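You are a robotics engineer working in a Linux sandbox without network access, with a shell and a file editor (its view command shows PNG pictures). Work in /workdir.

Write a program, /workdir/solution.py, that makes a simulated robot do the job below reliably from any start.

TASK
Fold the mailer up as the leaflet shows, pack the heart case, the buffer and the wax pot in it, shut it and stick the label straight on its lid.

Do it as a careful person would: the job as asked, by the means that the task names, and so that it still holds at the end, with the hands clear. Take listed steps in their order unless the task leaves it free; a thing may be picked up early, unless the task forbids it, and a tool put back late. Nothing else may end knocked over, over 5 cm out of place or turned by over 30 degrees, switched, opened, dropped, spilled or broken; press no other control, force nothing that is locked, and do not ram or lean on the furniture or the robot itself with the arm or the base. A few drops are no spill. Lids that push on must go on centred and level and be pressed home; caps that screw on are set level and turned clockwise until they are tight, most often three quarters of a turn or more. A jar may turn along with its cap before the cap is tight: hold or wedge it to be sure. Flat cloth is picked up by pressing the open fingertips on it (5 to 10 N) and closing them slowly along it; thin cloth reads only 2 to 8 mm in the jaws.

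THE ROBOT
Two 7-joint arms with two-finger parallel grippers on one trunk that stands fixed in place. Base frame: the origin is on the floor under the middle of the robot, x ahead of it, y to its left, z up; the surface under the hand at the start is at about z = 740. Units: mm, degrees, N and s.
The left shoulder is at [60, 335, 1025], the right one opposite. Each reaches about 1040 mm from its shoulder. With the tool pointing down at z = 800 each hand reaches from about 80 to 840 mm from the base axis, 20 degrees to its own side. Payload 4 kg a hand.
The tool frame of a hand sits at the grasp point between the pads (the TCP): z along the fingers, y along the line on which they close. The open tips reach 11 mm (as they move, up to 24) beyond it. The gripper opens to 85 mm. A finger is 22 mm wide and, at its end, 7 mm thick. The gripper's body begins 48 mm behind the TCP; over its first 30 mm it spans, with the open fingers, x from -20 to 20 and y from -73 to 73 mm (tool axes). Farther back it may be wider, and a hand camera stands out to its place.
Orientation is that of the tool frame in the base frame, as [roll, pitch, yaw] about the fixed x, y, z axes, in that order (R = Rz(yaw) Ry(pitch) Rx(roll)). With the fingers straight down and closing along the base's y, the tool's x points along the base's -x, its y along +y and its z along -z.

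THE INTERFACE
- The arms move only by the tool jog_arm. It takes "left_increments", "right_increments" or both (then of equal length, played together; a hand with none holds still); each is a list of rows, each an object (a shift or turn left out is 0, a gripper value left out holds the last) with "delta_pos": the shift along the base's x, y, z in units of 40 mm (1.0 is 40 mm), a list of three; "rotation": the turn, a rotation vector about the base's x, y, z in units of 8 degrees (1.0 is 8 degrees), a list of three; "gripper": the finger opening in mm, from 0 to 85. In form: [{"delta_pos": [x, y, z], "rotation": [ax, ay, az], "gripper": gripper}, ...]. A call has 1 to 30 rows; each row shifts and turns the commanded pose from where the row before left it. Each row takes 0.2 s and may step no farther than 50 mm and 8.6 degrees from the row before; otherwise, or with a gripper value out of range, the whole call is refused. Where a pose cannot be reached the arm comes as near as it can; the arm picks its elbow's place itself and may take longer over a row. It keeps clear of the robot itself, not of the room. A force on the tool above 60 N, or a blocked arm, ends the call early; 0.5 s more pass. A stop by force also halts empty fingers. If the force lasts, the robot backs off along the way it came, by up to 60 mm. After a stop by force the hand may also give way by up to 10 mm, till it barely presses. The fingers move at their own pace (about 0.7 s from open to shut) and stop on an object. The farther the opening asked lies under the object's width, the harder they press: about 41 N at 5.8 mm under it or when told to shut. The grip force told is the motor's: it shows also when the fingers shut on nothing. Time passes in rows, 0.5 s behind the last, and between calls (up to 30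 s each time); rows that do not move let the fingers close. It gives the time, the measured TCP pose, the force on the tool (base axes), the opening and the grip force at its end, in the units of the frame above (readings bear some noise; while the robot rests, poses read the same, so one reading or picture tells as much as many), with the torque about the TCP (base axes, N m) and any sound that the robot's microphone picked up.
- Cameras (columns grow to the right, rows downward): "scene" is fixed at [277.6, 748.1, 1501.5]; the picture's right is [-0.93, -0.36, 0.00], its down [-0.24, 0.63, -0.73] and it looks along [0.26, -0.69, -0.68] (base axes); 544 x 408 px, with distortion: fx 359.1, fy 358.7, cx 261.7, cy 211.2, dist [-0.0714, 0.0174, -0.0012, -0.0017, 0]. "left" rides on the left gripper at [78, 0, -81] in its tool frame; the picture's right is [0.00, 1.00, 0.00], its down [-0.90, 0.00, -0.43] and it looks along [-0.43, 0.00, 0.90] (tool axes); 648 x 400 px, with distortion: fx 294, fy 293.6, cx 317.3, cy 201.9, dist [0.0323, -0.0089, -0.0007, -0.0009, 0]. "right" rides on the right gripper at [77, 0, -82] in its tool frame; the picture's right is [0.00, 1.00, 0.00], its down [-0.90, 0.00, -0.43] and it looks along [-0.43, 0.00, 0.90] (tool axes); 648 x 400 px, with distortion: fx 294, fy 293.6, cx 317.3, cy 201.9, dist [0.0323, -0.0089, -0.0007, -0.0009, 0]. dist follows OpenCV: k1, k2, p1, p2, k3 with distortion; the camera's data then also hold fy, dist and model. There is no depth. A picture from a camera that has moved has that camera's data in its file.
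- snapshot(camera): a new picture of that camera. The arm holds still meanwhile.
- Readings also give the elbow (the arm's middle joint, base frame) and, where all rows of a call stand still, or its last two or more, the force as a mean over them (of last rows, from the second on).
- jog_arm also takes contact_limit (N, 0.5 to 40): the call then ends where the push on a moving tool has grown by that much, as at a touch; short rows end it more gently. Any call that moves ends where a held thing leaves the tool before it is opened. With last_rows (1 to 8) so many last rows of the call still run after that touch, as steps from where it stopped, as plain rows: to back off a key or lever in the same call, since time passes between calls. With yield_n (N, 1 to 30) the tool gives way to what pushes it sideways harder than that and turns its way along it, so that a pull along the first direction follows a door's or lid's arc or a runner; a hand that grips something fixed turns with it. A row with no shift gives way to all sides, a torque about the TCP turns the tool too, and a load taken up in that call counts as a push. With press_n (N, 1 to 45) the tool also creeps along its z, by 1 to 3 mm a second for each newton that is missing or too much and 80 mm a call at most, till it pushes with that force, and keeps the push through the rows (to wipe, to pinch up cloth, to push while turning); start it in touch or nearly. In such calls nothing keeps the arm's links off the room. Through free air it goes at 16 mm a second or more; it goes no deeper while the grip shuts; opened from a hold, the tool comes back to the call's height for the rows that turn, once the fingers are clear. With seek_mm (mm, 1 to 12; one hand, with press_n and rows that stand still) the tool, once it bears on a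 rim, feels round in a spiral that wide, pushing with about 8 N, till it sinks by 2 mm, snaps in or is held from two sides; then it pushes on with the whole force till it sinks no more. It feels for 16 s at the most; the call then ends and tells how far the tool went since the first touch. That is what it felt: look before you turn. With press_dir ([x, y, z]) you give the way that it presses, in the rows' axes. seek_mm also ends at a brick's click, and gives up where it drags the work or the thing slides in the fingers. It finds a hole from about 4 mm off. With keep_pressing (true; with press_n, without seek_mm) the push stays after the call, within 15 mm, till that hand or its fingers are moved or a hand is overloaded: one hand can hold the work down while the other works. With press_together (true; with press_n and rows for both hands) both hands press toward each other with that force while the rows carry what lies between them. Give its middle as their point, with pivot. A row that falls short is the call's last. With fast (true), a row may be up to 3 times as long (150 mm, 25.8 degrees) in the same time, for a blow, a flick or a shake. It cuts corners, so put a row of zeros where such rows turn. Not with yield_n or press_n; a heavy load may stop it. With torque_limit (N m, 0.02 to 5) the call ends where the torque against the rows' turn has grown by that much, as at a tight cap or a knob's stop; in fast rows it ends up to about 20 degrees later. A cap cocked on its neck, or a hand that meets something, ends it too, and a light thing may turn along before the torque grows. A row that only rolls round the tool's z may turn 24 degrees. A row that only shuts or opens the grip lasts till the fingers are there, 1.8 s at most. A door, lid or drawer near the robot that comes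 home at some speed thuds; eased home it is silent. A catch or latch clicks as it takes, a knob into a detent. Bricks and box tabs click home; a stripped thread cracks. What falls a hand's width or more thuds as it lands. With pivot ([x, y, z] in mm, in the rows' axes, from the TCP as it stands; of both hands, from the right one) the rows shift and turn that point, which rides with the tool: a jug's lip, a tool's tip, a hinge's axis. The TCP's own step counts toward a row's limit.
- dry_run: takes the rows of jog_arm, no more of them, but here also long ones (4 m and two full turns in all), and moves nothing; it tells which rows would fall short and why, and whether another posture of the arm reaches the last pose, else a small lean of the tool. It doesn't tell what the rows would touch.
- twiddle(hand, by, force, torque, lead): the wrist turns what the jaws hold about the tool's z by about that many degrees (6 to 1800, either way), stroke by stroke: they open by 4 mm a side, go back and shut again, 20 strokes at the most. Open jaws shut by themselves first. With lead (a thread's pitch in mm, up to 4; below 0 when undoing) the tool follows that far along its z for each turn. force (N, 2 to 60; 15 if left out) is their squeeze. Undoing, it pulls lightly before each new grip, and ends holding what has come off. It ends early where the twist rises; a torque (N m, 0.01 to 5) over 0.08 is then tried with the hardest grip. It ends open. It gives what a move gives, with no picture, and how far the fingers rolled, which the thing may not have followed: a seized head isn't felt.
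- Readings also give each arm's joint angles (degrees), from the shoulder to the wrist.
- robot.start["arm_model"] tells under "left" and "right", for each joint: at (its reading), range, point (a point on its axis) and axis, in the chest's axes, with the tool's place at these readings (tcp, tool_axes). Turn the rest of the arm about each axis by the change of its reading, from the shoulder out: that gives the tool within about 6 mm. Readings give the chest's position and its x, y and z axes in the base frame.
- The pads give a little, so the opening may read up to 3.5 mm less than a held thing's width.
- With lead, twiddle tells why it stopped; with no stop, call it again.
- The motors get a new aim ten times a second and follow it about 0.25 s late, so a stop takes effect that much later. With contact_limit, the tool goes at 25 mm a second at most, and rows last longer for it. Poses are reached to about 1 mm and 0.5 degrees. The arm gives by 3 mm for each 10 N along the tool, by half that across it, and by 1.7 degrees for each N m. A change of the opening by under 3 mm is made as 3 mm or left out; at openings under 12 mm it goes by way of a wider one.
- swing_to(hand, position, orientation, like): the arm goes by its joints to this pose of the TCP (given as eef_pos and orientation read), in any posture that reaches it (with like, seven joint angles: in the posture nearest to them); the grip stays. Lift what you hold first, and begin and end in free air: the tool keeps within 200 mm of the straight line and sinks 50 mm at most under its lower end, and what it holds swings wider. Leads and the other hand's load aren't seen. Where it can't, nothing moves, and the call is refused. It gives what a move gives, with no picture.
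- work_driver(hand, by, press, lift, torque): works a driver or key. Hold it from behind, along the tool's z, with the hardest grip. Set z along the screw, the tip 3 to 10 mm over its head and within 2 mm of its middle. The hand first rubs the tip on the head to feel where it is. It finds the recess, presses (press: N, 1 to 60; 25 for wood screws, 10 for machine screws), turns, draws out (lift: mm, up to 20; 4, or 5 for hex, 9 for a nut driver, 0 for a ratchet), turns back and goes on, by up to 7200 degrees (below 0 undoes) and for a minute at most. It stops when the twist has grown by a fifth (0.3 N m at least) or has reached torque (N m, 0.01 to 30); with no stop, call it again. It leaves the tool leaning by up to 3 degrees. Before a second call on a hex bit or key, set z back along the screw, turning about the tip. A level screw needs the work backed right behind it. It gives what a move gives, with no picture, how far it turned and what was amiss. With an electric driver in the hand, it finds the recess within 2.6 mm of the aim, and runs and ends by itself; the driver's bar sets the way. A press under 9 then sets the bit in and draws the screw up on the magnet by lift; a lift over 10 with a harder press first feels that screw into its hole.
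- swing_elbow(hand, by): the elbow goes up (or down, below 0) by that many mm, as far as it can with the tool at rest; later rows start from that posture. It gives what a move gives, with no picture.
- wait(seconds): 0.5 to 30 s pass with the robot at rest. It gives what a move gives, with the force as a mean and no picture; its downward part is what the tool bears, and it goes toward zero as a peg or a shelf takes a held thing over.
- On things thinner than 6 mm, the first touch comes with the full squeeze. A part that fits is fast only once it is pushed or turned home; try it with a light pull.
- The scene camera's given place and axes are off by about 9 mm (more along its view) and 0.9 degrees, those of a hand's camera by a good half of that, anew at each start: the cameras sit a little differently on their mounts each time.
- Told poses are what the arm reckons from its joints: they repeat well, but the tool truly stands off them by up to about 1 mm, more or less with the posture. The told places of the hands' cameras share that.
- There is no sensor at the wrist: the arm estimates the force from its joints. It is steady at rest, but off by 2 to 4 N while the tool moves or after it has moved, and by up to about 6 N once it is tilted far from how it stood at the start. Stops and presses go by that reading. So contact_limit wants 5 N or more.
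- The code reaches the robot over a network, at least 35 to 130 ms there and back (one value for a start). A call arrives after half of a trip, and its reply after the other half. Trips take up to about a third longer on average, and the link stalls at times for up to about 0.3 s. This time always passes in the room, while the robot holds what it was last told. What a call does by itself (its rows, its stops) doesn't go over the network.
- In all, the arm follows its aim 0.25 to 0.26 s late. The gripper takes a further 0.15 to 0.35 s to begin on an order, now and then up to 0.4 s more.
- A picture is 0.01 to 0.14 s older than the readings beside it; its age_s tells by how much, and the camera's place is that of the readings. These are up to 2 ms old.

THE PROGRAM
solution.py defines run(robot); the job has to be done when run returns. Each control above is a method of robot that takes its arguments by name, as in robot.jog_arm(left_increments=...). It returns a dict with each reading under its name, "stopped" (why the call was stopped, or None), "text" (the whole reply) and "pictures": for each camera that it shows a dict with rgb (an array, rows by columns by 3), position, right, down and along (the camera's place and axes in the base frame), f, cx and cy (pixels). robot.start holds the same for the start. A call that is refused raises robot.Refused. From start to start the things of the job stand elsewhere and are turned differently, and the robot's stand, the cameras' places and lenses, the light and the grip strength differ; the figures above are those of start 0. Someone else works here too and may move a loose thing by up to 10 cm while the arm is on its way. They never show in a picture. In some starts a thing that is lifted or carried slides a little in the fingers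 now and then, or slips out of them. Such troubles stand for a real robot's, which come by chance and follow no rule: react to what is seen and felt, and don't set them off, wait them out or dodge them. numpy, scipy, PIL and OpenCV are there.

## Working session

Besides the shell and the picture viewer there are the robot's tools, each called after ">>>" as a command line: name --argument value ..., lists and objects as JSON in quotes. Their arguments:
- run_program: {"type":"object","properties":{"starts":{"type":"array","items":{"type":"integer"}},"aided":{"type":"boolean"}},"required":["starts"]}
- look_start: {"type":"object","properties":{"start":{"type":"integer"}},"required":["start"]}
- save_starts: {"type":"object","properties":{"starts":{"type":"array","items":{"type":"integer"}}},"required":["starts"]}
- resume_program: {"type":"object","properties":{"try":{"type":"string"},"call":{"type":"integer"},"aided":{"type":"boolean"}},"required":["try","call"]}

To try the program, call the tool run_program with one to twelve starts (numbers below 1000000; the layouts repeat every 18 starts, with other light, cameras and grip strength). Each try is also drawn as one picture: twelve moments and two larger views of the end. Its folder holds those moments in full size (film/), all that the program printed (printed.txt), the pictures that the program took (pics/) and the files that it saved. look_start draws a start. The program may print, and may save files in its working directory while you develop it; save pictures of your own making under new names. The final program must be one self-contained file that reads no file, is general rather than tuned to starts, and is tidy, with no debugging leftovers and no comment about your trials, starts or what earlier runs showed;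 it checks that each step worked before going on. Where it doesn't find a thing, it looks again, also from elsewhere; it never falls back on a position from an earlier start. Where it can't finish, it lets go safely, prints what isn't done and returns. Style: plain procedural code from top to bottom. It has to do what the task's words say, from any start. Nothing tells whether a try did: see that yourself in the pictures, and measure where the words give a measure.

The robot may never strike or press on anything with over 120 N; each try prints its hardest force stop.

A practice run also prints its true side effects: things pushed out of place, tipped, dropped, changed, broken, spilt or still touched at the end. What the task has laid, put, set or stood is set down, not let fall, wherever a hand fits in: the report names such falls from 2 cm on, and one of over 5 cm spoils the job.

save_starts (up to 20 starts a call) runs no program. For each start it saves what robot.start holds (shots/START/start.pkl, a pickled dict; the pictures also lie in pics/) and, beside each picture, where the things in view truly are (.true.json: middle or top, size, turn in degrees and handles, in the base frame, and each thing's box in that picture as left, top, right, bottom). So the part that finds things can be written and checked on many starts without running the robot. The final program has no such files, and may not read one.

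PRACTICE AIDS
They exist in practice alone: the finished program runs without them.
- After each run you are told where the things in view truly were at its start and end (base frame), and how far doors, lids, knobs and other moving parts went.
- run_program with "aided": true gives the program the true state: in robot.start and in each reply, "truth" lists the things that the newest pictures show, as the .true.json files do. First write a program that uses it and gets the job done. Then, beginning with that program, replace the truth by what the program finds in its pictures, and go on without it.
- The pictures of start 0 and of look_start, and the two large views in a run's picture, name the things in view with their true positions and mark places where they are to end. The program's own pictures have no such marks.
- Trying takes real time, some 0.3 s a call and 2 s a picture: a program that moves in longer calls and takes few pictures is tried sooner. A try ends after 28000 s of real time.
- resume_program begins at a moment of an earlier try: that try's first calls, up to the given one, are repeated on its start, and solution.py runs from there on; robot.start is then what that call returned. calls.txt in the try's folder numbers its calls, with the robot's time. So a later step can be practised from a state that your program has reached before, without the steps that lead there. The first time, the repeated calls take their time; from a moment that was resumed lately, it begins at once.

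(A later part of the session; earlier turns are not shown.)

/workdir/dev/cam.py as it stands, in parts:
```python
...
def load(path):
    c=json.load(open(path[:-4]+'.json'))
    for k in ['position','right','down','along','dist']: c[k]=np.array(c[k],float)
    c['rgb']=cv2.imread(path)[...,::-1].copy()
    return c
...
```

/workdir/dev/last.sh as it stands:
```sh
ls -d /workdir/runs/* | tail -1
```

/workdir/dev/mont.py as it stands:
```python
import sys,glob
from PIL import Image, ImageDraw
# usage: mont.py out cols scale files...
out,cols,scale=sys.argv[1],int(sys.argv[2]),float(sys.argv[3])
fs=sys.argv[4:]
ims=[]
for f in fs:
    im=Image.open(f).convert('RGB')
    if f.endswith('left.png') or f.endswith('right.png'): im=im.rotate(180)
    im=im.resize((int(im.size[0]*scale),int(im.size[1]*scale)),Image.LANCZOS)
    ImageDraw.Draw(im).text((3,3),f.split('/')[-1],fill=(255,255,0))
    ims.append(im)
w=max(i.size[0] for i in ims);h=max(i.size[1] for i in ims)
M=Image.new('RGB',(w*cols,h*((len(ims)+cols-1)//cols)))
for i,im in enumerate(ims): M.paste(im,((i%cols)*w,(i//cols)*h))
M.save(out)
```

View /tmp/a.png

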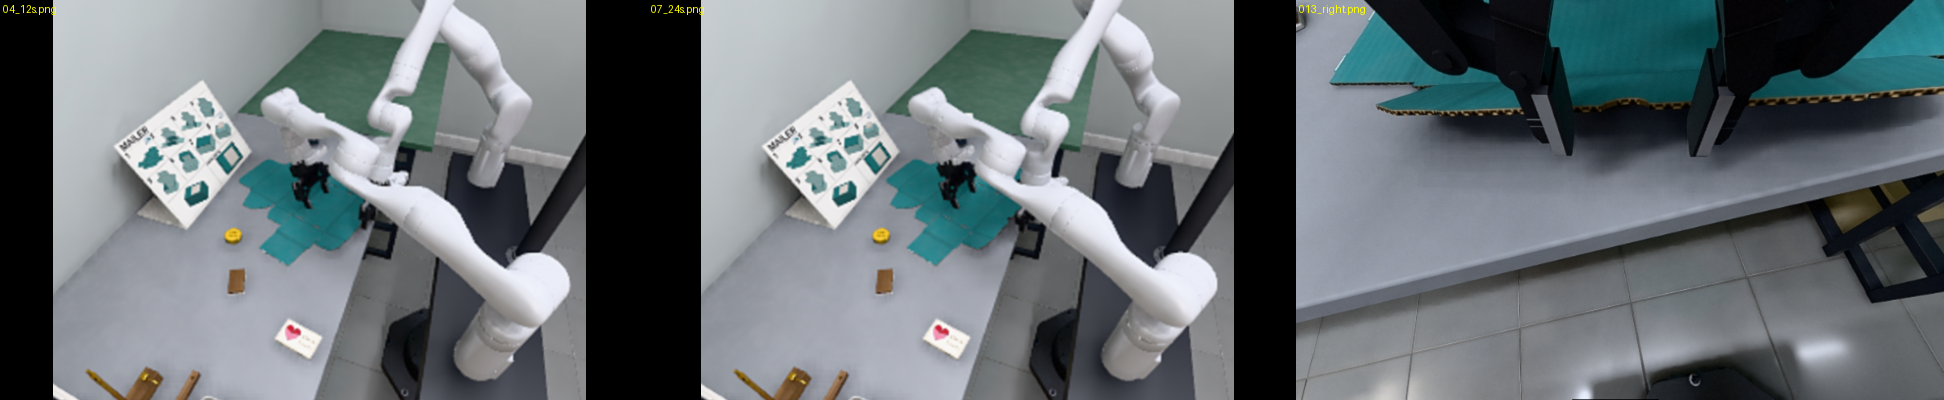

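```bash
cd /workdir; cat > dev/kin.py <<'EOF'
import numpy as np
from scipy.spatial.transform import Rotation as Rot
def rotm(ax,a):
    K=np.array([[0,-ax[2],ax[1]],[ax[2],0,-ax[0]],[-ax[1],ax[0],0]]);return np.eye(3)+np.sin(a)*K+(1-np.cos(a))*K@K
def fk(m,q,chest=np.array([0,0,1025.])):
    R=np.eye(3);t=np.zeros(3);pts=[];axs=[]
    for a0,p,ax,a in zip(m['at'],m['point'],m['axis'],q):
        p=R@np.array(p)+t; ax=R@(np.array(ax)/np.linalg.norm(ax)); pts.append(p+chest);axs.append(ax)
        r=rotm(ax,np.radians(a-a0)); R=r@R; t=r@(t-p)+p
    return np.array(pts),np.array(axs),R@np.array(m['tcp'])+t+chest,R@np.array(m['tool_axes']).T
def reach_(g): return np.sqrt(57**2-(g/2-6)**2)-32.7
def hand_spheres(g):
    """(x,y,z,r) in the tool frame"""
    t=reach_(g);s=[]
    for sg in(-1,1):
        for z in(4,12,20,28,36):
            for x in(-7,0,7): s.append((x,sg*(g/2+3.5),t-z,4))
            if z>4:
                for x in(-5,5): s.append((x,sg*(g/2+8),t-z,5))
        a=np.array([sg*(g/2+25),t-52]); b=np.array([sg*(55+8*g/85),-65-25*g/85]); c=np.array([sg*(g/2+10),t-45]); d=np.array([sg*13,-80])
        for f in np.linspace(0,1,5):
            for x in(-9,9):
                p=a+(b-a)*f; s.append((x,p[0],p[1],9))
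                p=c+(d-c)*f; s.append((x*1.3,p[0],p[1],7))
    s+=[(0,y,-70,19) for y in(-15,15)]+[(0,y,-88,19) for y in(-23,0,23)]
    s+=[(0,0,-z,40) for z in(135,160,185,210,235,260,285)]+[(x,y,-112,10) for x,y in[(28,0),(-28,0),(20,20),(20,-20),(-20,20),(-20,-20),(0,28),(0,-28)]]
    s+=[(-48,y,-z,11) for y in(-10,10) for z in(96,115)]
    s+=[(84,0,-101,19),(62,0,-115,7),(48,0,-121,7)]+[(62,y,-158,19) for y in(-28,0,28)]
    return np.array(s,float)
def arm_spheres(pts):
    s=[]
    for i,j,r in[(1,3,48),(3,5,44)]:
        for f in np.linspace(0,1,9): s.append((*(pts[i]+(pts[j]-pts[i])*f),r+(8 if f in(0,1) else 0)))
    return np.array(s)
def spheres(m,q,g,p=None,R=None):
    pts,_,p0,R0=fk(m,q)
    if p is None: p,R=p0,R0
    h=hand_spheres(g); h[:,:3]=h[:,:3]@R.T+p
    return h,arm_spheres(pts)
def gap(a,b):
    return (np.linalg.norm(a[:,None,:3]-b[None,:,:3],axis=2)-a[:,None,3]-b[None,:,3]).min()
def clearance(model,r):
    o={}
    for h in('left','right'):
        o[h]=spheres(model[h],r[h+'_joint angles'],r[h+'_opening'],np.array(r[h+'_eef_pos']),Rot.from_euler('xyz',r[h+'_orientation'],degrees=True).as_matrix())
    L,R=o['left'],o['right']
    return gap(L[0],R[0]),min(gap(L[1],R[1]),gap(L[0],R[1]),gap(L[1],R[0]))
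EOF
cat > dev/lib2.py <<'EOF'
import numpy as np, cv2, json, time
from scipy.spatial.transform import Rotation as Rot
HANDS=('left','right')
DOWN=Rot.from_matrix(np.diag([-1.,1,-1]))
def Rx(a): return Rot.from_euler('x',a,degrees=True)
def Ry(a): return Rot.from_euler('y',a,degrees=True)
def Rz(a): return Rot.from_euler('z',a,degrees=True)
def cosd(a): return np.cos(np.radians(a))
def sind(a): return np.sin(np.radians(a))
S={}
def reach(g): return np.sqrt(57**2-(g/2-6)**2)-32.7
def measured(h):
    return np.array(S['r'][h+'_eef_pos'],float), Rot.from_euler('xyz', S['r'][h+'_orientation'], degrees=True)
def begin(robot,cmd=None):
    S['robot']=robot; S['r']=robot.start; S['T']={}; S['t0']=time.time(); S['n']=0
    for h in HANDS:
        p,r=measured(h); g=S['r'][h+'_opening']
        S[h]=(p,r,min(85,max(0,round(g))))
    note(robot.start)
    S['model']=robot.start.get('arm_model',MODEL)
    if cmd:
        S['n']=cmd['n']; S['o']=np.array(cmd['o']); S['R']=Rot.from_quat(cmd['R'])
        for h in HANDS: S[h]=(np.array(cmd[h][0]),Rot.from_quat(cmd[h][1]),cmd[h][2])
def mark(tag):
    d={'n':S['n'],'o':S['o'].tolist(),'R':S['R'].as_quat().tolist()}
    for h in HANDS: d[h]=[S[h][0].tolist(),S[h][1].as_quat().tolist(),S[h][2]]
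    json.dump(d,open(f'mark_{tag}.json','w')); print('MARK',tag,S['n'])
def note(r):
    for t in r.get('truth',[]) or []: S['T'][t['name']]=t
    S['seen']=[t['name'] for t in r.get('truth',[]) or []]
def true_frame():
    t=S['T']['mailer']; set_frame(t['centre'][0],t['centre'][1],t['yaw']+90)
def set_frame(x,y,a,z=0,tilt=0):
    S['R']=Rz(a)*Ry(-tilt); S['o']=np.array([x,y,740.+z])+Rz(a).apply([-59,0,0])+S['R'].apply([59,0,0])
def at(u,v,w,rot=None,g=0,y=0,x=0):
    """pose whose fingertip point is at (u,v,w) of the mailer"""
    r=S['R']*(rot if rot is not None else Rz(0))*DOWN
    return (S['o']+S['R'].apply([u,v,w])-r.apply([x,y,reach(g)]),r,g)
def shifted(h,d,g=None):
    p,r,g0=S[h]; return (p+S['R'].apply(d),r,g0 if g is None else g)
def backed(h,d,g=None):
    p,r,g0=S[h]; return (p-r.apply([0,0,d]),r,g0 if g is None else g)
def tip(h):
    p,r=measured(h); g=S['r'][h+'_opening']
    return S['R'].inv().apply(p+r.apply([0,0,reach(g)])-S['o'])
def move(left=None,right=None,step=45,turn=8.4,hold=0,**kw):
    paths={h:([w] if isinstance(w,tuple) else list(w)) for h,w in zip(HANDS,(left,right)) if w is not None}
    n=max(map(len,paths.values()))
    rows={h:[] for h in paths}
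    for k in range(n):
        seg={}
        for h,w in paths.items():
            p1,r1,g1=w[min(k,len(w)-1)]; p0,r0,g0=S[h]
            seg[h]=(p1-p0,(r1*r0.inv()).as_rotvec(degrees=True),g1); S[h]=(p1,r1,g1)
        m=int(max(1,*[np.ceil(max(np.linalg.norm(d)/step,np.linalg.norm(a)/turn)-1e-6) for d,a,g in seg.values()]))
        for h,(d,a,g) in seg.items():
            rows[h]+=[{'delta_pos':(d/m/40).tolist(),'rotation':(a/m/8).tolist(),'gripper':float(g)}]*m
    for h in rows: rows[h]+=[{'gripper':float(S[h][2])}]*hold
    total=len(next(iter(rows.values())))
    for i in range(0,total,30):
        r=S['r']=S['robot'].jog_arm(**{h+'_increments':rows[h][i:i+30] for h in rows},**kw); S['n']+=1
        note(r)
        if r['stopped']:
            print('STOP',r['stopped'][:150])
            for h in rows: S[h]=(*measured(h),S[h][2])
            if 'contact_limit' not in kw: show('stopped'); raise Halt()
            break
    return r
class Halt(Exception): pass
def grip(h,g): return move(**{h:(S[h][0],S[h][1],g)})
def show(tag,joints=False):
    r=S['r']
    s=f"#{S['n']} t{r['time_s']:.0f} {tag}:"
    for h in HANDS:
        s+=f" {h[0].upper()}{np.round(tip(h),1).tolist()} g{r[h+'_opening']:.1f} F{np.round(S['R'].inv().apply(r[h+'_wrist_force'])).astype(int).tolist()}"
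        e=np.degrees((measured(h)[1]*S[h][1].inv()).magnitude())
        if e>2: s+=f' ROT{e:.0f}'
    print(s.replace(', ',','),'gap %.0f/%.0f'%clearance(S['model'],r))
    if joints: print('     ',*[str(np.round(r[h+'_joint angles']).astype(int).tolist())+str(np.round(r[h+'_elbow']).astype(int).tolist()) for h in HANDS])
    extra=[l for l in r['text'].split('\n') if not l.startswith(('left','right','chest','time_s','stopped','stops so'))]
    if extra: print('   ',' | '.join(extra)[:300])
    angles()
def angles():
    short=lambda n:''.join(w[0] for w in n.split()[1:]) if n not in('mailer lid',) else 'lid'
    if 'mailer' not in S['T']: return
    m=S['T']['mailer']
    print('     ',np.array(m['centre']).astype(int).tolist(),m['yaw']+90,m.get('tilt'),' '.join(f"{short(n)}={S['T'][n]['now']:.0f}" for n in sorted(S['seen']) if abs(S['T'][n].get('now',0))>1))
def snap(c):
    r=S['robot'].snapshot(camera=c); S['n']+=1; note(r); return r['pictures'][c]
EOF
cat > dev/mk.py <<'EOF'
# mk.py body.py [markfile]  -> solution.py
import sys,pickle,json
model=pickle.load(open('/workdir/shots/0/start.pkl','rb'))['arm_model']
cmd=json.load(open(sys.argv[2])) if len(sys.argv)>2 else None
open('/workdir/solution.py','w').write(open('/workdir/dev/kin.py').read()+f'MODEL={model!r}\nCMD={cmd!r}\n'+open('/workdir/dev/lib2.py').read()+open(sys.argv[1]).read())
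EOF
cat > dev/e1.py <<'EOF'
def front_wall():
    G=50; Y=G/2+3.5; V=8
    LR=Rx(-42)
    move(left=at(25,40,110,LR),right=at(-155,V,100,g=G))
    move(left=at(25,30,16,LR),right=at(-155,V,12,g=G))
    move(left=at(21,32,-10,LR),right=at(-152,V,-0.5,Rz(-5),g=G),step=9); show('down',1)
    move(right=[at(-135,V+Y,-0.5,Rz(-5),g=G,y=Y)],step=4)
    move(right=[at(-140,V-Y,-0.5,Rz(-5)*Rx(10),g=G,y=-Y),at(-134,V-Y,0,Rz(5)*Rx(10),g=G,y=-Y)],turn=3); show('yaw')
    move(right=[at(u,V-Y,w,Rz(5)*Rx(10),g=G,y=-Y) for u,w in [(-131,14),(-120,30)]]+[at(u,V,w,g=G) for u,w in [(-100,48),(-70,58)]],step=7); show('lift')
    move(right=at(-42,V-10,60,g=G),step=7); show('over')
    move(right=at(-100,V-10,62,g=G),step=15); show('back')
HOLD_R=Rx(25)*Rz(-90)
def take_front():
    move(left=[shifted('left',[0,0,40]),at(60,250,160,LR0)],right=[at(-100,-45,120,g=30),at(-59,-80,120,HOLD_R,g=30)])
    move(right=at(-59,-45,45,HOLD_R,g=30),step=25)
    grip('right',0); show('grip',1)
LR0=Rx(-42)
def wing(th,lid=0,beta=15,gam=15,out=0,g=0):
    """left hand on the wing, back wall at th"""
    Rw=Ry(-th); Rl=Ry(-th-lid)
    o=np.array([59,0,1.4])+Rw.apply([75,0,0])
    Rb=Rl*Rx(beta)
    R=Rb*Rz(-gam)*Rx(-90)
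    p=o+Rl.apply([0,87,0])+Rb.apply([62,33,0])+Rb.apply(Rz(-gam).apply([0,out,0]))
    return at(*p,R,g)
def run(robot):
    begin(robot,CMD); true_frame()
    try:
        front_wall(); true_frame()
        take_front(); mark('gripped')
        t=S['T']['mailer']; x,y,a=t['centre'][0],t['centre'][1],t['yaw']+90
        set_frame(x,y,a,z=30,tilt=10); p1=at(-59,-45,45,HOLD_R)
        set_frame(500,0,0,z=50,tilt=17); p2=at(-59,-45,45,HOLD_R)
        move(right=[p1,p2],step=15,turn=4); show('lifted',1)
        print(S['T'].get('mailer left lid wing'),S['T'].get('mailer lid'))
        set_frame(500,0,0,z=50,tilt=8)
        move(left=wing(0,out=70,g=50)); show('before wing',1)
        snap('left'); snap('scene')
        mark('prewing')
    except Halt: pass
    print('real',time.time()-S['t0'])
EOF
python3 dev/mk.py dev/e1.py
```

```text
(no output)
```

>>> run_program --starts '[0]' --aided true

```text
start 0: the program ran to its end; ended at 27 s after 15 calls; force stops 0; side effects: none; picture: runs/010_start0/film.png
truly, at the start (base frame, mm): mailer middle [517.0, -25.0, 741.0], turned -106.0 degrees; heart case middle [440.0, 416.0, 748.0], turned 170.0 degrees; mailer inside top [520.0, -26.0, 743.0], turned -106.0 degrees; buffer middle [646.0, 325.0, 748.0], turned 115.0 degrees; wax pot middle [730.0, 192.0, 748.0], turned 25.0 degrees; label middle [691.0, -386.0, 815.0], turned -65.0 degrees; mailer right outer wall middle [478.0, -155.0, 741.0], turned to -0.0 degrees (shut 90.0, open 0.0); mailer right wall top middle [467.0, -194.0, 741.0], turned to 0.0 degrees (shut 90.0, open 0.0); mailer right back ear middle [573.0, -168.0, 741.0], turned to 0.0 degrees (shut 90.0, open 0.0); mailer right inner wall middle [455.0, -233.0, 741.0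], turned to 0.0 degrees (shut 90.0, open 0.0); mailer right front ear middle [391.0, -114.0, 741.0], turned to -0.0 degrees (shut 90.0, open 0.0); mailer back wall middle [609.0, -52.0, 741.0], turned to -0.0 degrees (shut 90.0, open 0.0); mailer right lid wing middle [667.0, -189.0, 741.0], turned to 0.0 degrees (shut 90.0, open 0.0); mailer left front ear middle [460.0, 119.0, 741.0], turned to -0.0 degrees (shut 90.0, open 0.0); mailer front wall middle [424.0, 2.0, 741.0], turned to -0.0 degrees (shut 90.0, open 0.0); mailer lid middle [700.0, -79.0, 741.0], turned to -0.0 degrees (shut 90.0, open 0.0)
truly, at the end (base frame, mm): mailer middle [521.0, -25.0, 742.0], turned -105.0 degrees; heart case middle [440.0, 416.0, 748.0], turned 170.0 degrees; mailer inside top [525.0, -26.0, 743.0], turned -105.0 degrees; buffer middle [646.0, 325.0, 748.0], turned 115.0 degrees; wax pot middle [730.0, 192.0, 748.0], turned 25.0 degrees; label middle [691.0, -386.0, 815.0], turned -65.0 degrees; mailer front wall middle [443.0, -5.0, 771.0], turned to 53.4 degrees (shut 90.0, open 0.0); mailer right front ear middle [413.0, -122.0, 771.0], turned to 0.0 degrees (shut 90.0, open 0.0); mailer right outer wall middle [487.0, -157.0, 742.0], turned to 0.2 degrees (shut 90.0, open 0.0); mailer left inner wall middle [576.0, 185.0, 742.0], turned to -0.1 degrees (shut 90.0, open 0.0); mailer right wall top middle [477.0, -196.0, 742.0], turned to -0.2 degrees (shut 90.0, open 0.0); mailer left front ear middle [474.0, 113.0, 771.0], turned to 0.0 degrees (shut 90.0, open 0.0); mailer left wall top middle [566.0, 146.0, 742.0], turned to -0.1 degrees (shut 90.0, open 0.0); mailer left back ear middle [644.0, 68.0, 742.0], turned to 0.2 degrees (shut 90.0, open 0.0); mailer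 right inner wall middle [466.0, -235.0, 742.0], turned to -0.1 degrees (shut 90.0, open 0.0); mailer left outer wall middle [556.0, 106.0, 742.0], turned to 0.1 degrees (shut 90.0, open 0.0)
truly, parts that move: mailer right outer wall turns from 90 (shut) to 0 (open) degrees: -0 at the start, -0 to 0.4 on the way, 0.2 at the end; mailer right wall top turns from 90 (shut) to 0 (open) degrees: 0 at the start, -0.2 to 0 on the way, -0.2 at the end; mailer right back ear turns from 90 (shut) to 0 (open) degrees: 0 at the start, 0 to 0 on the way, 0 at the end; mailer right inner wall turns from 90 (shut) to 0 (open) degrees: 0 at the start, -0.1 to 0 on the way, -0.1 at the end; mailer right front ear turns from 90 (shut) to 0 (open) degrees: -0 at the start, -0 to -0 on the way, 0 at the end; mailer back wall turns from 90 (shut) to 0 (open) degrees: -0 at the start, -0 to -0 on the way, 0 at the end; mailer right lid wing turns from 90 (shut) to 0 (open) degrees: 0 at the start, 0 to 0 on the way, 0 at the end; mailer left front ear turns from 90 (shut) to 0 (open) degrees: -0 at the start, -0 to -0 on the way, 0 at the end
#3 t5 down: L[23.1,30.1,5.2] g0.0 F[-2,2,20] R[-151.6,7.6,0.5] g50.4 F[1,0,1] gap 62/169
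      [-18, 80, -66, 80, 31, 46, 164][451, 465, 1102] [31, 48, -28, 100, 32, 41, 83][331, -176, 1308]
      [517, -25, 741] -16.0 0 
#5 t9 yaw: L[25.2,30.4,5.4] g0.0 F[2,0,19] R[-143.9,5.3,5.2] g50.4 F[-12,-3,4] gap 74/198
      [519, -25, 741] -16.0 0 fw=7
#6 t12 lift: L[27.6,32.1,5.2] g0.0 F[5,2,18] R[-70.7,7.8,58.2] g50.4 F[-3,2,1] gap 32/167
      [524, -26, 741] -15.0 0 fw=85
#7 t14 over: L[27.6,32.1,5.2] g0.0 F[5,2,18] R[-43.8,-1.8,60.0] g50.4 F[-5,1,1] gap 34/166
      [524, -26, 741] -15.0 0 fw=110
#8 t16 back: L[27.6,32.1,5.2] g0.0 F[4,2,18] R[-99.7,-2.5,62.0] g50.4 F[0,1,2] gap 50/185
      [524, -26, 741] -15.0 0 fw=62
#11 t23 grip: L[59.9,250.0,159.2] g0.0 F[1,2,-4] R[-59.4,-45.3,44.0] g0.0 F[1,0,1] gap 272/414
      [-28, 75, -78, 51, 30, 86, 175][412, 531, 1139] [0, 40, -30, 117, -7, 12, 60][327, -335, 1350]
      [521, -25, 742] -15.0 0 fw=53
MARK gripped 11
#12 t25 lifted: L[169.5,199.9,44.4] g0.0 F[0,2,-5] R[-58.4,-45.3,44.5] g0.0 F[0,-1,3] gap 317/410
      [-28, 75, -78, 51, 30, 86, 175][412, 531, 1139] [4, 29, -31, 128, 2, 0, 64][263, -324, 1394]
      [521, -25, 742] -15.0 0 fw=53
{'name': 'mailer left lid wing', 'centre': [738.0, 36.0, 742.0], 'handles': [[756.0, 62.0, 742.0]], 'moves': 'turns', 'axis': [0.97, -0.26, 0.0], 'pivot': [729.0, 9.0, 742.0], 'now': 0.1, 'shut_open': [90.0, 0.0]} {'name': 'mailer lid', 'centre': [709.0, -75.0, 742.0], 'moves': 'turns', 'axis': [-0.26, -0.97, 0.0], 'pivot': [653.0, -60.0, 742.0], 'now': -0.0, 'shut_open': [90.0, 0.0]}
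#13 t27 before wing: L[192.1,191.2,48.9] g49.9 F[1,3,-4] ROT13 R[-65.5,-45.3,43.8] g0.0 F[0,-1,2] gap 324/384
      [-19, 100, -136, 32, 73, 106, 176][447, 482, 958] [4, 29, -31, 128, 2, 0, 64][263, -324, 1393]
      [521, -25, 742] -15.0 0 fw=53
MARK prewing 15
real 42.05681014060974
```

```bash
cd /workdir; R=$(dev/last.sh); ls $R; head -12 $R/printed.txt; python3 dev/mont.py /tmp/a.png 3 1 $(ls $R/film/*.png | sed -n '6p') $(ls $R/pics/*.png | tail -n +4)
```

```text
calls.txt
film
film.png
mark_gripped.json
mark_prewing.json
pics
printed.txt
solution.py
#3 t5 down: L[23.1,30.1,5.2] g0.0 F[-2,2,20] R[-151.6,7.6,0.5] g50.4 F[1,0,1] gap 62/169
      [-18, 80, -66, 80, 31, 46, 164][451, 465, 1102] [31, 48, -28, 100, 32, 41, 83][331, -176, 1308]
      [517, -25, 741] -16.0 0 
#5 t9 yaw: L[25.2,30.4,5.4] g0.0 F[2,0,19] R[-143.9,5.3,5.2] g50.4 F[-12,-3,4] gap 74/198
      [519, -25, 741] -16.0 0 fw=7
#6 t12 lift: L[27.6,32.1,5.2] g0.0 F[5,2,18] R[-70.7,7.8,58.2] g50.4 F[-3,2,1] gap 32/167
      [524, -26, 741] -15.0 0 fw=85
#7 t14 over: L[27.6,32.1,5.2] g0.0 F[5,2,18] R[-43.8,-1.8,60.0] g50.4 F[-5,1,1] gap 34/166
      [524, -26, 741] -15.0 0 fw=110
#8 t16 back: L[27.6,32.1,5.2] g0.0 F[4,2,18] R[-99.7,-2.5,62.0] g50.4 F[0,1,2] gap 50/185
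      [524, -26, 741] -15.0 0 fw=62
#11 t23 grip: L[59.9,250.0,159.2] g0.0 F[1,2,-4] R[-59.4,-45.3,44.0] g0.0 F[1,0,1] gap 272/414
```

View /tmp/a.png

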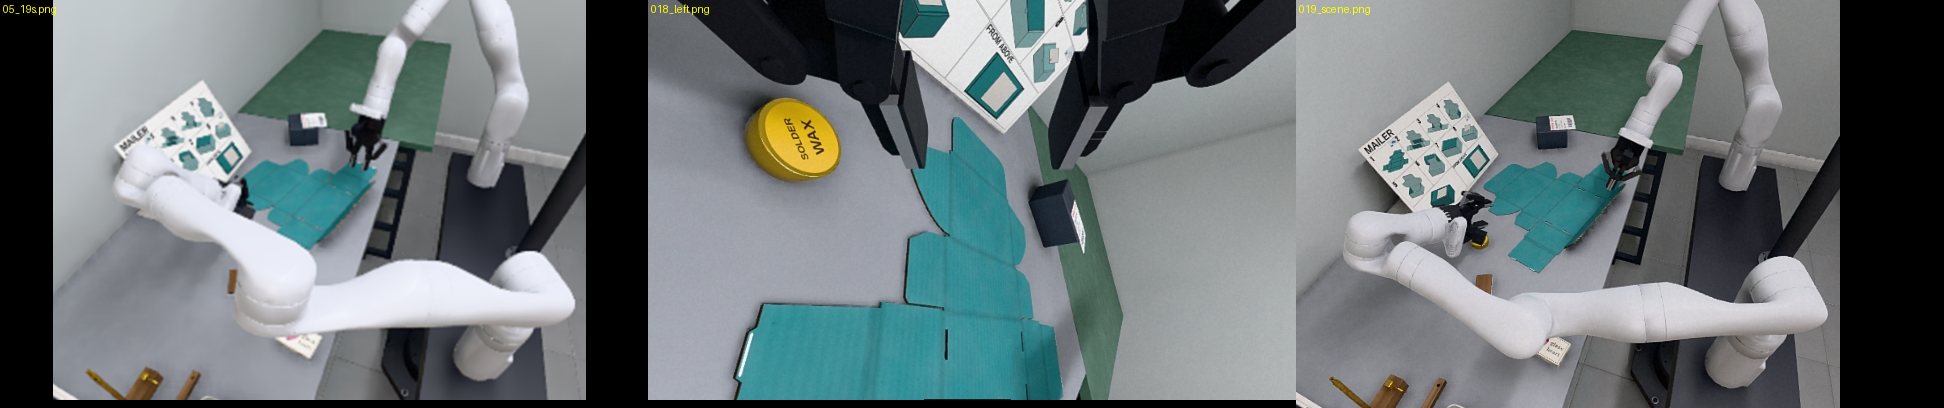

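```bash
cd /workdir; cat > dev/e2.py <<'EOF'
def front_wall():
    G=50; Y=G/2+3.5; V=8
    LR=Rx(-45)
    move(left=at(45,60,110,LR),right=at(-155,V,100,g=G))
    move(left=at(45,55,16,LR),right=at(-155,V,12,g=G))
    move(left=at(41,57,-10,LR),right=at(-152,V,-0.5,Rz(-5),g=G),step=9); show('down',1)
    move(right=[at(-135,V+Y,-0.5,Rz(-5),g=G,y=Y)],step=4)
    move(right=[at(-140,V-Y,-0.5,Rz(-5)*Rx(10),g=G,y=-Y),at(-134,V-Y,0,Rz(5)*Rx(10),g=G,y=-Y)],turn=3); show('yaw')
    move(right=[at(u,V-Y,w,Rz(5)*Rx(10),g=G,y=-Y) for u,w in [(-131,14),(-120,30)]]+[at(u,V,w,g=G) for u,w in [(-100,48)]],step=7); show('lift')
def push(a,v=-40): return at(-54-62*cosd(a)-11-2*sind(a),v,62*sind(a)+(3 if a>100 else 0),Rx(15))
def run(robot):
    begin(robot,CMD); true_frame()
    try:
        front_wall()
        move(right=at(-145,-40,30,Rx(15)),step=25); show('free')
        for a,t in [(90,0),(90,10),(120,0),(150,0),(175,0),(175,8)]:
            path=[push(b) for b in range(45,a,15)]+[push(a)]
            move(right=path,step=20); show(f'at{a}')
            if t: S['r']=robot.wait(seconds=t); note(S['r']); show('waited')
            move(right=path[::-1][:-1]+[at(-140,-40,45,Rx(15))],step=25); show('free')
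        S['r']=robot.wait(seconds=10); note(S['r']); show('waited')
    except Halt: pass
    print('real',time.time()-S['t0'])
EOF
python3 dev/mk.py dev/e2.py
```

```text
(no output)
```

>>> run_program --starts '[0]' --aided true

```text
start 0: the program ran to its end; ended at 69 s after 22 calls; force stops 0; side effects: pk box is still touched; picture: runs/011_start0/film.png
truly, at the start (base frame, mm): mailer middle [517.0, -25.0, 741.0], turned -106.0 degrees; heart case middle [440.0, 416.0, 748.0], turned 170.0 degrees; mailer inside top [520.0, -26.0, 743.0], turned -106.0 degrees; buffer middle [646.0, 325.0, 748.0], turned 115.0 degrees; wax pot middle [730.0, 192.0, 748.0], turned 25.0 degrees; label middle [691.0, -386.0, 815.0], turned -65.0 degrees; mailer right outer wall middle [478.0, -155.0, 741.0], turned to -0.0 degrees (shut 90.0, open 0.0); mailer right wall top middle [467.0, -194.0, 741.0], turned to 0.0 degrees (shut 90.0, open 0.0); mailer right back ear middle [573.0, -168.0, 741.0], turned to 0.0 degrees (shut 90.0, open 0.0); mailer right inner wall middle [455.0, -233.0, 741.0], turned to 0.0 degrees (shut 90.0, open 0.0); mailer right front ear middle [391.0, -114.0, 741.0], turned to -0.0 degrees (shut 90.0, open 0.0); mailer back wall middle [609.0, -52.0, 741.0], turned to -0.0 degrees (shut 90.0, open 0.0); mailer right lid wing middle [667.0, -189.0, 741.0], turned to 0.0 degrees (shut 90.0, open 0.0); mailer left front ear middle [460.0, 119.0, 741.0], turned to -0.0 degrees (shut 90.0, open 0.0); mailer front wall middle [424.0, 2.0, 741.0], turned to -0.0 degrees (shut 90.0, open 0.0); mailer lid middle [700.0, -79.0, 741.0], turned to -0.0 degrees (shut 90.0, open 0.0)
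truly, at the end (base frame, mm): mailer middle [524.0, -28.0, 741.0], turned -103.0 degrees; heart case middle [440.0, 416.0, 748.0], turned 170.0 degrees; mailer inside top [528.0, -29.0, 743.0], turned -103.0 degrees; buffer middle [646.0, 325.0, 748.0], turned 115.0 degrees; wax pot middle [730.0, 192.0, 748.0], turned 25.0 degrees; label middle [691.0, -386.0, 815.0], turned -65.0 degrees; mailer left back ear middle [644.0, 69.0, 742.0], turned to 0.1 degrees (shut 90.0, open 0.0); mailer left outer wall middle [554.0, 104.0, 742.0], turned to 0.0 degrees (shut 90.0, open 0.0); mailer front wall middle [434.0, -8.0, 758.0], turned to 26.3 degrees (shut 90.0, open 0.0); mailer back wall middle [618.0, -50.0, 741.0], turned to 0.0 degrees (shut 90.0, open 0.0); mailer right front ear middle [408.0, -126.0, 758.0], turned to -0.0 degrees (shut 90.0, open 0.0); mailer left wall top middle [564.0, 144.0, 742.0], turned to 0.0 degrees (shut 90.0, open 0.0); mailer left front ear middle [462.0, 110.0, 758.0], turned to 0.0 degrees (shut 90.0, open 0.0); mailer left inner wall middle [573.0, 183.0, 742.0], turned to 0.0 degrees (shut 90.0, open 0.0); mailer left lid wing middle [736.0, 41.0, 741.0], turned to 0.0 degrees (shut 90.0, open 0.0); mailer lid middle [711.0, -71.0, 742.0], turned to -0.0 degrees (shut 90.0, open 0.0)
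truly, parts that move: mailer right outer wall turns from 90 (shut) to 0 (open) degrees: -0 at the start, -0 to 0.5 on the way, 0.4 at the end; mailer right wall top turns from 90 (shut) to 0 (open) degrees: 0 at the start, -0.1 to 0 on the way, -0.1 at the end; mailer right back ear turns from 90 (shut) to 0 (open) degrees: 0 at the start, 0 to 0 on the way, 0 at the end; mailer right inner wall turns from 90 (shut) to 0 (open) degrees: 0 at the start, 0 to 0 on the way, 0 at the end; mailer right front ear turns from 90 (shut) to 0 (open) degrees: -0 at the start, -0 to -0 on the way, -0 at the end; mailer back wall turns from 90 (shut) to 0 (open) degrees: -0 at the start, -0 to -0 on the way, 0 at the end; mailer right lid wing turns from 90 (shut) to 0 (open) degrees: 0 at the start, 0 to 0 on the way, 0 at the end; mailer left front ear turns from 90 (shut) to 0 (open) degrees: -0 at the start, -0 to -0 on the way, 0 at the end
[0,-1,2] gap 97/202
      [-20, 86, -72, 74, 34, 54, 167][450, 485, 1059] [31, 48, -28, 100, 32, 40, 83][330, -176, 1309]
      [517, -25, 741] -16.0 0 
#5 t8 yaw: L[44.6,55.6,6.0] g0.0 F[1,1,19] R[-144.0,5.6,5.3] g50.8 F[-11,-3,5] gap 109/233
      [519, -26, 741] -16.0 0 fw=7
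#6 t11 lift: L[47.2,56.8,5.9] g0.0 F[5,1,19] R[-103.7,8.7,49.2] g50.4 F[-6,-1,5] gap 76/220
      [523, -27, 741] -14.0 0 fw=59
#7 t12 free: L[47.4,56.6,5.9] g0.0 F[5,1,19] R[-144.6,-40.1,30.3] g0.0 F[0,2,1] gap 160/307
      [525, -28, 741] -13.0 0 fw=26
#8 t14 at90: L[47.4,56.6,5.9] g0.0 F[5,1,19] R[-67.1,-39.8,62.1] g0.0 F[0,-2,1] gap 125/270
      [525, -28, 741] -13.0 0 fw=26
#9 t16 free: L[47.3,56.6,5.9] g0.0 F[5,1,19] R[-140.4,-41.0,45.4] g0.0 F[-1,-1,1] gap 162/305
      [525, -28, 741] -13.0 0 fw=26
#10 t17 at90: L[47.2,56.6,5.9] g0.0 F[5,1,19] R[-66.9,-40.1,62.0] g0.0 F[0,-1,1] gap 125/270
      [525, -28, 741] -13.0 0 fw=26
#10 t28 waited: L[47.1,56.6,5.9] g0.0 F[5,1,19] R[-67.0,-40.1,62.1] g0.0 F[0,-1,1] gap 125/271
      [525, -28, 741] -13.0 0 fw=26
#11 t30 free: L[47.0,56.6,5.9] g0.0 F[5,1,19] R[-139.6,-40.7,44.8] g0.0 F[0,0,2] gap 161/304
      [524, -28, 741] -13.0 0 fw=26
#12 t32 at120: L[47.0,56.7,5.9] g0.0 F[5,1,19] R[-35.7,-40.0,56.3] g0.0 F[-2,1,-1] gap 104/264
      [524, -28, 741] -13.0 0 fw=26
#13 t34 free: L[47.0,56.7,5.9] g0.0 F[5,1,19] R[-139.9,-41.0,45.6] g0.0 F[-1,0,1] gap 162/304
      [524, -28, 741] -13.0 0 fw=26
#14 t36 at150: L[46.9,56.7,5.9] g0.0 F[4,1,19] R[-11.9,-40.2,34.1] g0.0 F[-1,0,1] gap 86/266
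      [524, -28, 741] -13.0 0 fw=26
#15 t38 free: L[46.9,56.7,5.9] g0.0 F[5,1,19] R[-139.7,-40.5,45.6] g0.0 F[-2,0,0] gap 162/303
      [524, -28, 741] -13.0 0 fw=26
#16 t41 at175: L[46.9,56.7,5.9] g0.0 F[4,1,19] R[-3.7,-40.3,8.7] g0.0 F[0,1,2] gap 79/248
      [524, -28, 741] -13.0 0 fw=26
#17 t44 free: L[46.8,56.6,5.9] g0.0 F[4,1,19] R[-139.7,-41.2,46.1] g0.0 F[-1,-1,1] gap 162/304
      [524, -28, 741] -13.0 0 fw=26
#18 t47 at175: L[46.8,56.6,5.9] g0.0 F[4,1,19] R[-3.7,-40.1,8.4] g0.0 F[-1,1,3] gap 79/248
      [524, -28, 741] -13.0 0 fw=26
#18 t56 waited: L[46.6,56.7,5.9] g0.0 F[4,1,19] R[-3.6,-40.3,8.7] g0.0 F[-1,1,3] gap 79/248
      [524, -28, 741] -13.0 0 fw=26
#19 t58 free: L[46.6,56.7,5.9] g0.0 F[5,1,19] R[-140.1,-40.8,46.1] g0.0 F[0,-1,1] gap 162/304
      [524, -28, 741] -13.0 0 fw=26
#19 t69 waited: L[46.5,56.4,6.0] g0.0 F[4,1,19] R[-140.0,-41.0,45.9] g0.0 F[0,-1,1] gap 162/304
      [524, -28, 741] -13.0 0 fw=26
real 160.58761644363403
```

```bash
cd /workdir; R=$(dev/last.sh); head -16 $R/printed.txt
```

```text
#3 t5 down: L[43.2,55.2,5.9] g0.0 F[-2,2,20] R[-152.7,7.6,0.2] g50.4 F[0,-1,2] gap 97/202
      [-20, 86, -72, 74, 34, 54, 167][450, 485, 1059] [31, 48, -28, 100, 32, 40, 83][330, -176, 1309]
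      [517, -25, 741] -16.0 0 
#5 t8 yaw: L[44.6,55.6,6.0] g0.0 F[1,1,19] R[-144.0,5.6,5.3] g50.8 F[-11,-3,5] gap 109/233
      [519, -26, 741] -16.0 0 fw=7
#6 t11 lift: L[47.2,56.8,5.9] g0.0 F[5,1,19] R[-103.7,8.7,49.2] g50.4 F[-6,-1,5] gap 76/220
      [523, -27, 741] -14.0 0 fw=59
#7 t12 free: L[47.4,56.6,5.9] g0.0 F[5,1,19] R[-144.6,-40.1,30.3] g0.0 F[0,2,1] gap 160/307
      [525, -28, 741] -13.0 0 fw=26
#8 t14 at90: L[47.4,56.6,5.9] g0.0 F[5,1,19] R[-67.1,-39.8,62.1] g0.0 F[0,-2,1] gap 125/270
      [525, -28, 741] -13.0 0 fw=26
#9 t16 free: L[47.3,56.6,5.9] g0.0 F[5,1,19] R[-140.4,-41.0,45.4] g0.0 F[-1,-1,1] gap 162/305
      [525, -28, 741] -13.0 0 fw=26
#10 t17 at90: L[47.2,56.6,5.9] g0.0 F[5,1,19] R[-66.9,-40.1,62.0] g0.0 F[0,-1,1] gap 125/270
      [525, -28, 741] -13.0 0 fw=26
#10 t28 waited: L[47.1,56.6,5.9] g0.0 F[5,1,19] R[-67.0,-40.1,62.1] g0.0 F[0,-1,1] gap 125/271
```

```bash
cd /workdir; ls; ls dev runs; cat dev/lib2.py; cat dev/mk.py
```

```text
dev
pics
runs
shots
solution.py
start0
dev:
cam.py
e1.py
e2.py
kin.py
last.sh
leaf.py
lib0.py
lib1.py
lib2.py
mk.py
mont.py

runs:
002_start0
003_start0
004_start0
005_start0
006_start0
007_start0
008_start0
009_start0
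010_start0
011_start0
import numpy as np, cv2, json, time
from scipy.spatial.transform import Rotation as Rot
HANDS=('left','right')
DOWN=Rot.from_matrix(np.diag([-1.,1,-1]))
def Rx(a): return Rot.from_euler('x',a,degrees=True)
def Ry(a): return Rot.from_euler('y',a,degrees=True)
def Rz(a): return Rot.from_euler('z',a,degrees=True)
def cosd(a): return np.cos(np.radians(a))
def sind(a): return np.sin(np.radians(a))
S={}
def reach(g): return np.sqrt(57**2-(g/2-6)**2)-32.7
def measured(h):
    return np.array(S['r'][h+'_eef_pos'],float), Rot.from_euler('xyz', S['r'][h+'_orientation'], degrees=True)
def begin(robot,cmd=None):
    S['robot']=robot; S['r']=robot.start; S['T']={}; S['t0']=time.time(); S['n']=0
    for h in HANDS:
        p,r=measured(h); g=S['r'][h+'_opening']
        S[h]=(p,r,min(85,max(0,round(g))))
    note(robot.start)
    S['model']=robot.start.get('arm_model',MODEL)
    if cmd:
        S['n']=cmd['n']; S['o']=np.array(cmd['o']); S['R']=Rot.from_quat(cmd['R'])
        for h in HANDS: S[h]=(np.array(cmd[h][0]),Rot.from_quat(cmd[h][1]),cmd[h][2])
def mark(tag):
    d={'n':S['n'],'o':S['o'].tolist(),'R':S['R'].as_quat().tolist()}
    for h in HANDS: d[h]=[S[h][0].tolist(),S[h][1].as_quat().tolist(),S[h][2]]
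    json.dump(d,open(f'mark_{tag}.json','w')); print('MARK',tag,S['n'])
def note(r):
    for t in r.get('truth',[]) or []: S['T'][t['name']]=t
    S['seen']=[t['name'] for t in r.get('truth',[]) or []]
def true_frame():
    t=S['T']['mailer']; set_frame(t['centre'][0],t['centre'][1],t['yaw']+90)
def set_frame(x,y,a,z=0,tilt=0):
    S['R']=Rz(a)*Ry(-tilt); S['o']=np.array([x,y,740.+z])+Rz(a).apply([-59,0,0])+S['R'].apply([59,0,0])
def at(u,v,w,rot=None,g=0,y=0,x=0):
    """pose whose fingertip point is at (u,v,w) of the mailer"""
    r=S['R']*(rot if rot is not None else Rz(0))*DOWN
    return (S['o']+S['R'].apply([u,v,w])-r.apply([x,y,reach(g)]),r,g)
def shifted(h,d,g=None):
    p,r,g0=S[h]; return (p+S['R'].apply(d),r,g0 if g is None else g)
def backed(h,d,g=None):
    p,r,g0=S[h]; return (p-r.apply([0,0,d]),r,g0 if g is None else g)
def tip(h):
    p,r=measured(h); g=S['r'][h+'_opening']
    return S['R'].inv().apply(p+r.apply([0,0,reach(g)])-S['o'])
def move(left=None,right=None,step=45,turn=8.4,hold=0,**kw):
    paths={h:([w] if isinstance(w,tuple) else list(w)) for h,w in zip(HANDS,(left,right)) if w is not None}
    n=max(map(len,paths.values()))
    rows={h:[] for h in paths}
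    for k in range(n):
        seg={}
        for h,w in paths.items():
            p1,r1,g1=w[min(k,len(w)-1)]; p0,r0,g0=S[h]
            seg[h]=(p1-p0,(r1*r0.inv()).as_rotvec(degrees=True),g1); S[h]=(p1,r1,g1)
        m=int(max(1,*[np.ceil(max(np.linalg.norm(d)/step,np.linalg.norm(a)/turn)-1e-6) for d,a,g in seg.values()]))
        for h,(d,a,g) in seg.items():
            rows[h]+=[{'delta_pos':(d/m/40).tolist(),'rotation':(a/m/8).tolist(),'gripper':float(g)}]*m
    for h in rows: rows[h]+=[{'gripper':float(S[h][2])}]*hold
    total=len(next(iter(rows.values())))
    for i in range(0,total,30):
        r=S['r']=S['robot'].jog_arm(**{h+'_increments':rows[h][i:i+30] for h in rows},**kw); S['n']+=1
        note(r)
        if r['stopped']:
            print('STOP',r['stopped'][:150])
            for h in rows: S[h]=(*measured(h),S[h][2])
            if 'contact_limit' not in kw: show('stopped'); raise Halt()
            break
    return r
class Halt(Exception): pass
def grip(h,g): return move(**{h:(S[h][0],S[h][1],g)})
def show(tag,joints=False):
    r=S['r']
    s=f"#{S['n']} t{r['time_s']:.0f} {tag}:"
    for h in HANDS:
        s+=f" {h[0].upper()}{np.round(tip(h),1).tolist()} g{r[h+'_opening']:.1f} F{np.round(S['R'].inv().apply(r[h+'_wrist_force'])).astype(int).tolist()}"
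        e=np.degrees((measured(h)[1]*S[h][1].inv()).magnitude())
        if e>2: s+=f' ROT{e:.0f}'
    print(s.replace(', ',','),'gap %.0f/%.0f'%clearance(S['model'],r))
    if joints: print('     ',*[str(np.round(r[h+'_joint angles']).astype(int).tolist())+str(np.round(r[h+'_elbow']).astype(int).tolist()) for h in HANDS])
    extra=[l for l in r['text'].split('\n') if not l.startswith(('left','right','chest','time_s','stopped','stops so'))]
    if extra: print('   ',' | '.join(extra)[:300])
    angles()
def angles():
    short=lambda n:''.join(w[0] for w in n.split()[1:]) if n not in('mailer lid',) else 'lid'
    if 'mailer' not in S['T']: return
    m=S['T']['mailer']
    print('     ',np.array(m['centre']).astype(int).tolist(),m['yaw']+90,m.get('tilt'),' '.join(f"{short(n)}={S['T'][n]['now']:.0f}" for n in sorted(S['seen']) if abs(S['T'][n].get('now',0))>1))
def snap(c):
    r=S['robot'].snapshot(camera=c); S['n']+=1; note(r); return r['pictures'][c]
# mk.py body.py [markfile]  -> solution.py
import sys,pickle,json
model=pickle.load(open('/workdir/shots/0/start.pkl','rb'))['arm_model']
cmd=json.load(open(sys.argv[2])) if len(sys.argv)>2 else None
open('/workdir/solution.py','w').write(open('/workdir/dev/kin.py').read()+f'MODEL={model!r}\nCMD={cmd!r}\n'+open('/workdir/dev/lib2.py').read()+open(sys.argv[1]).read())
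```

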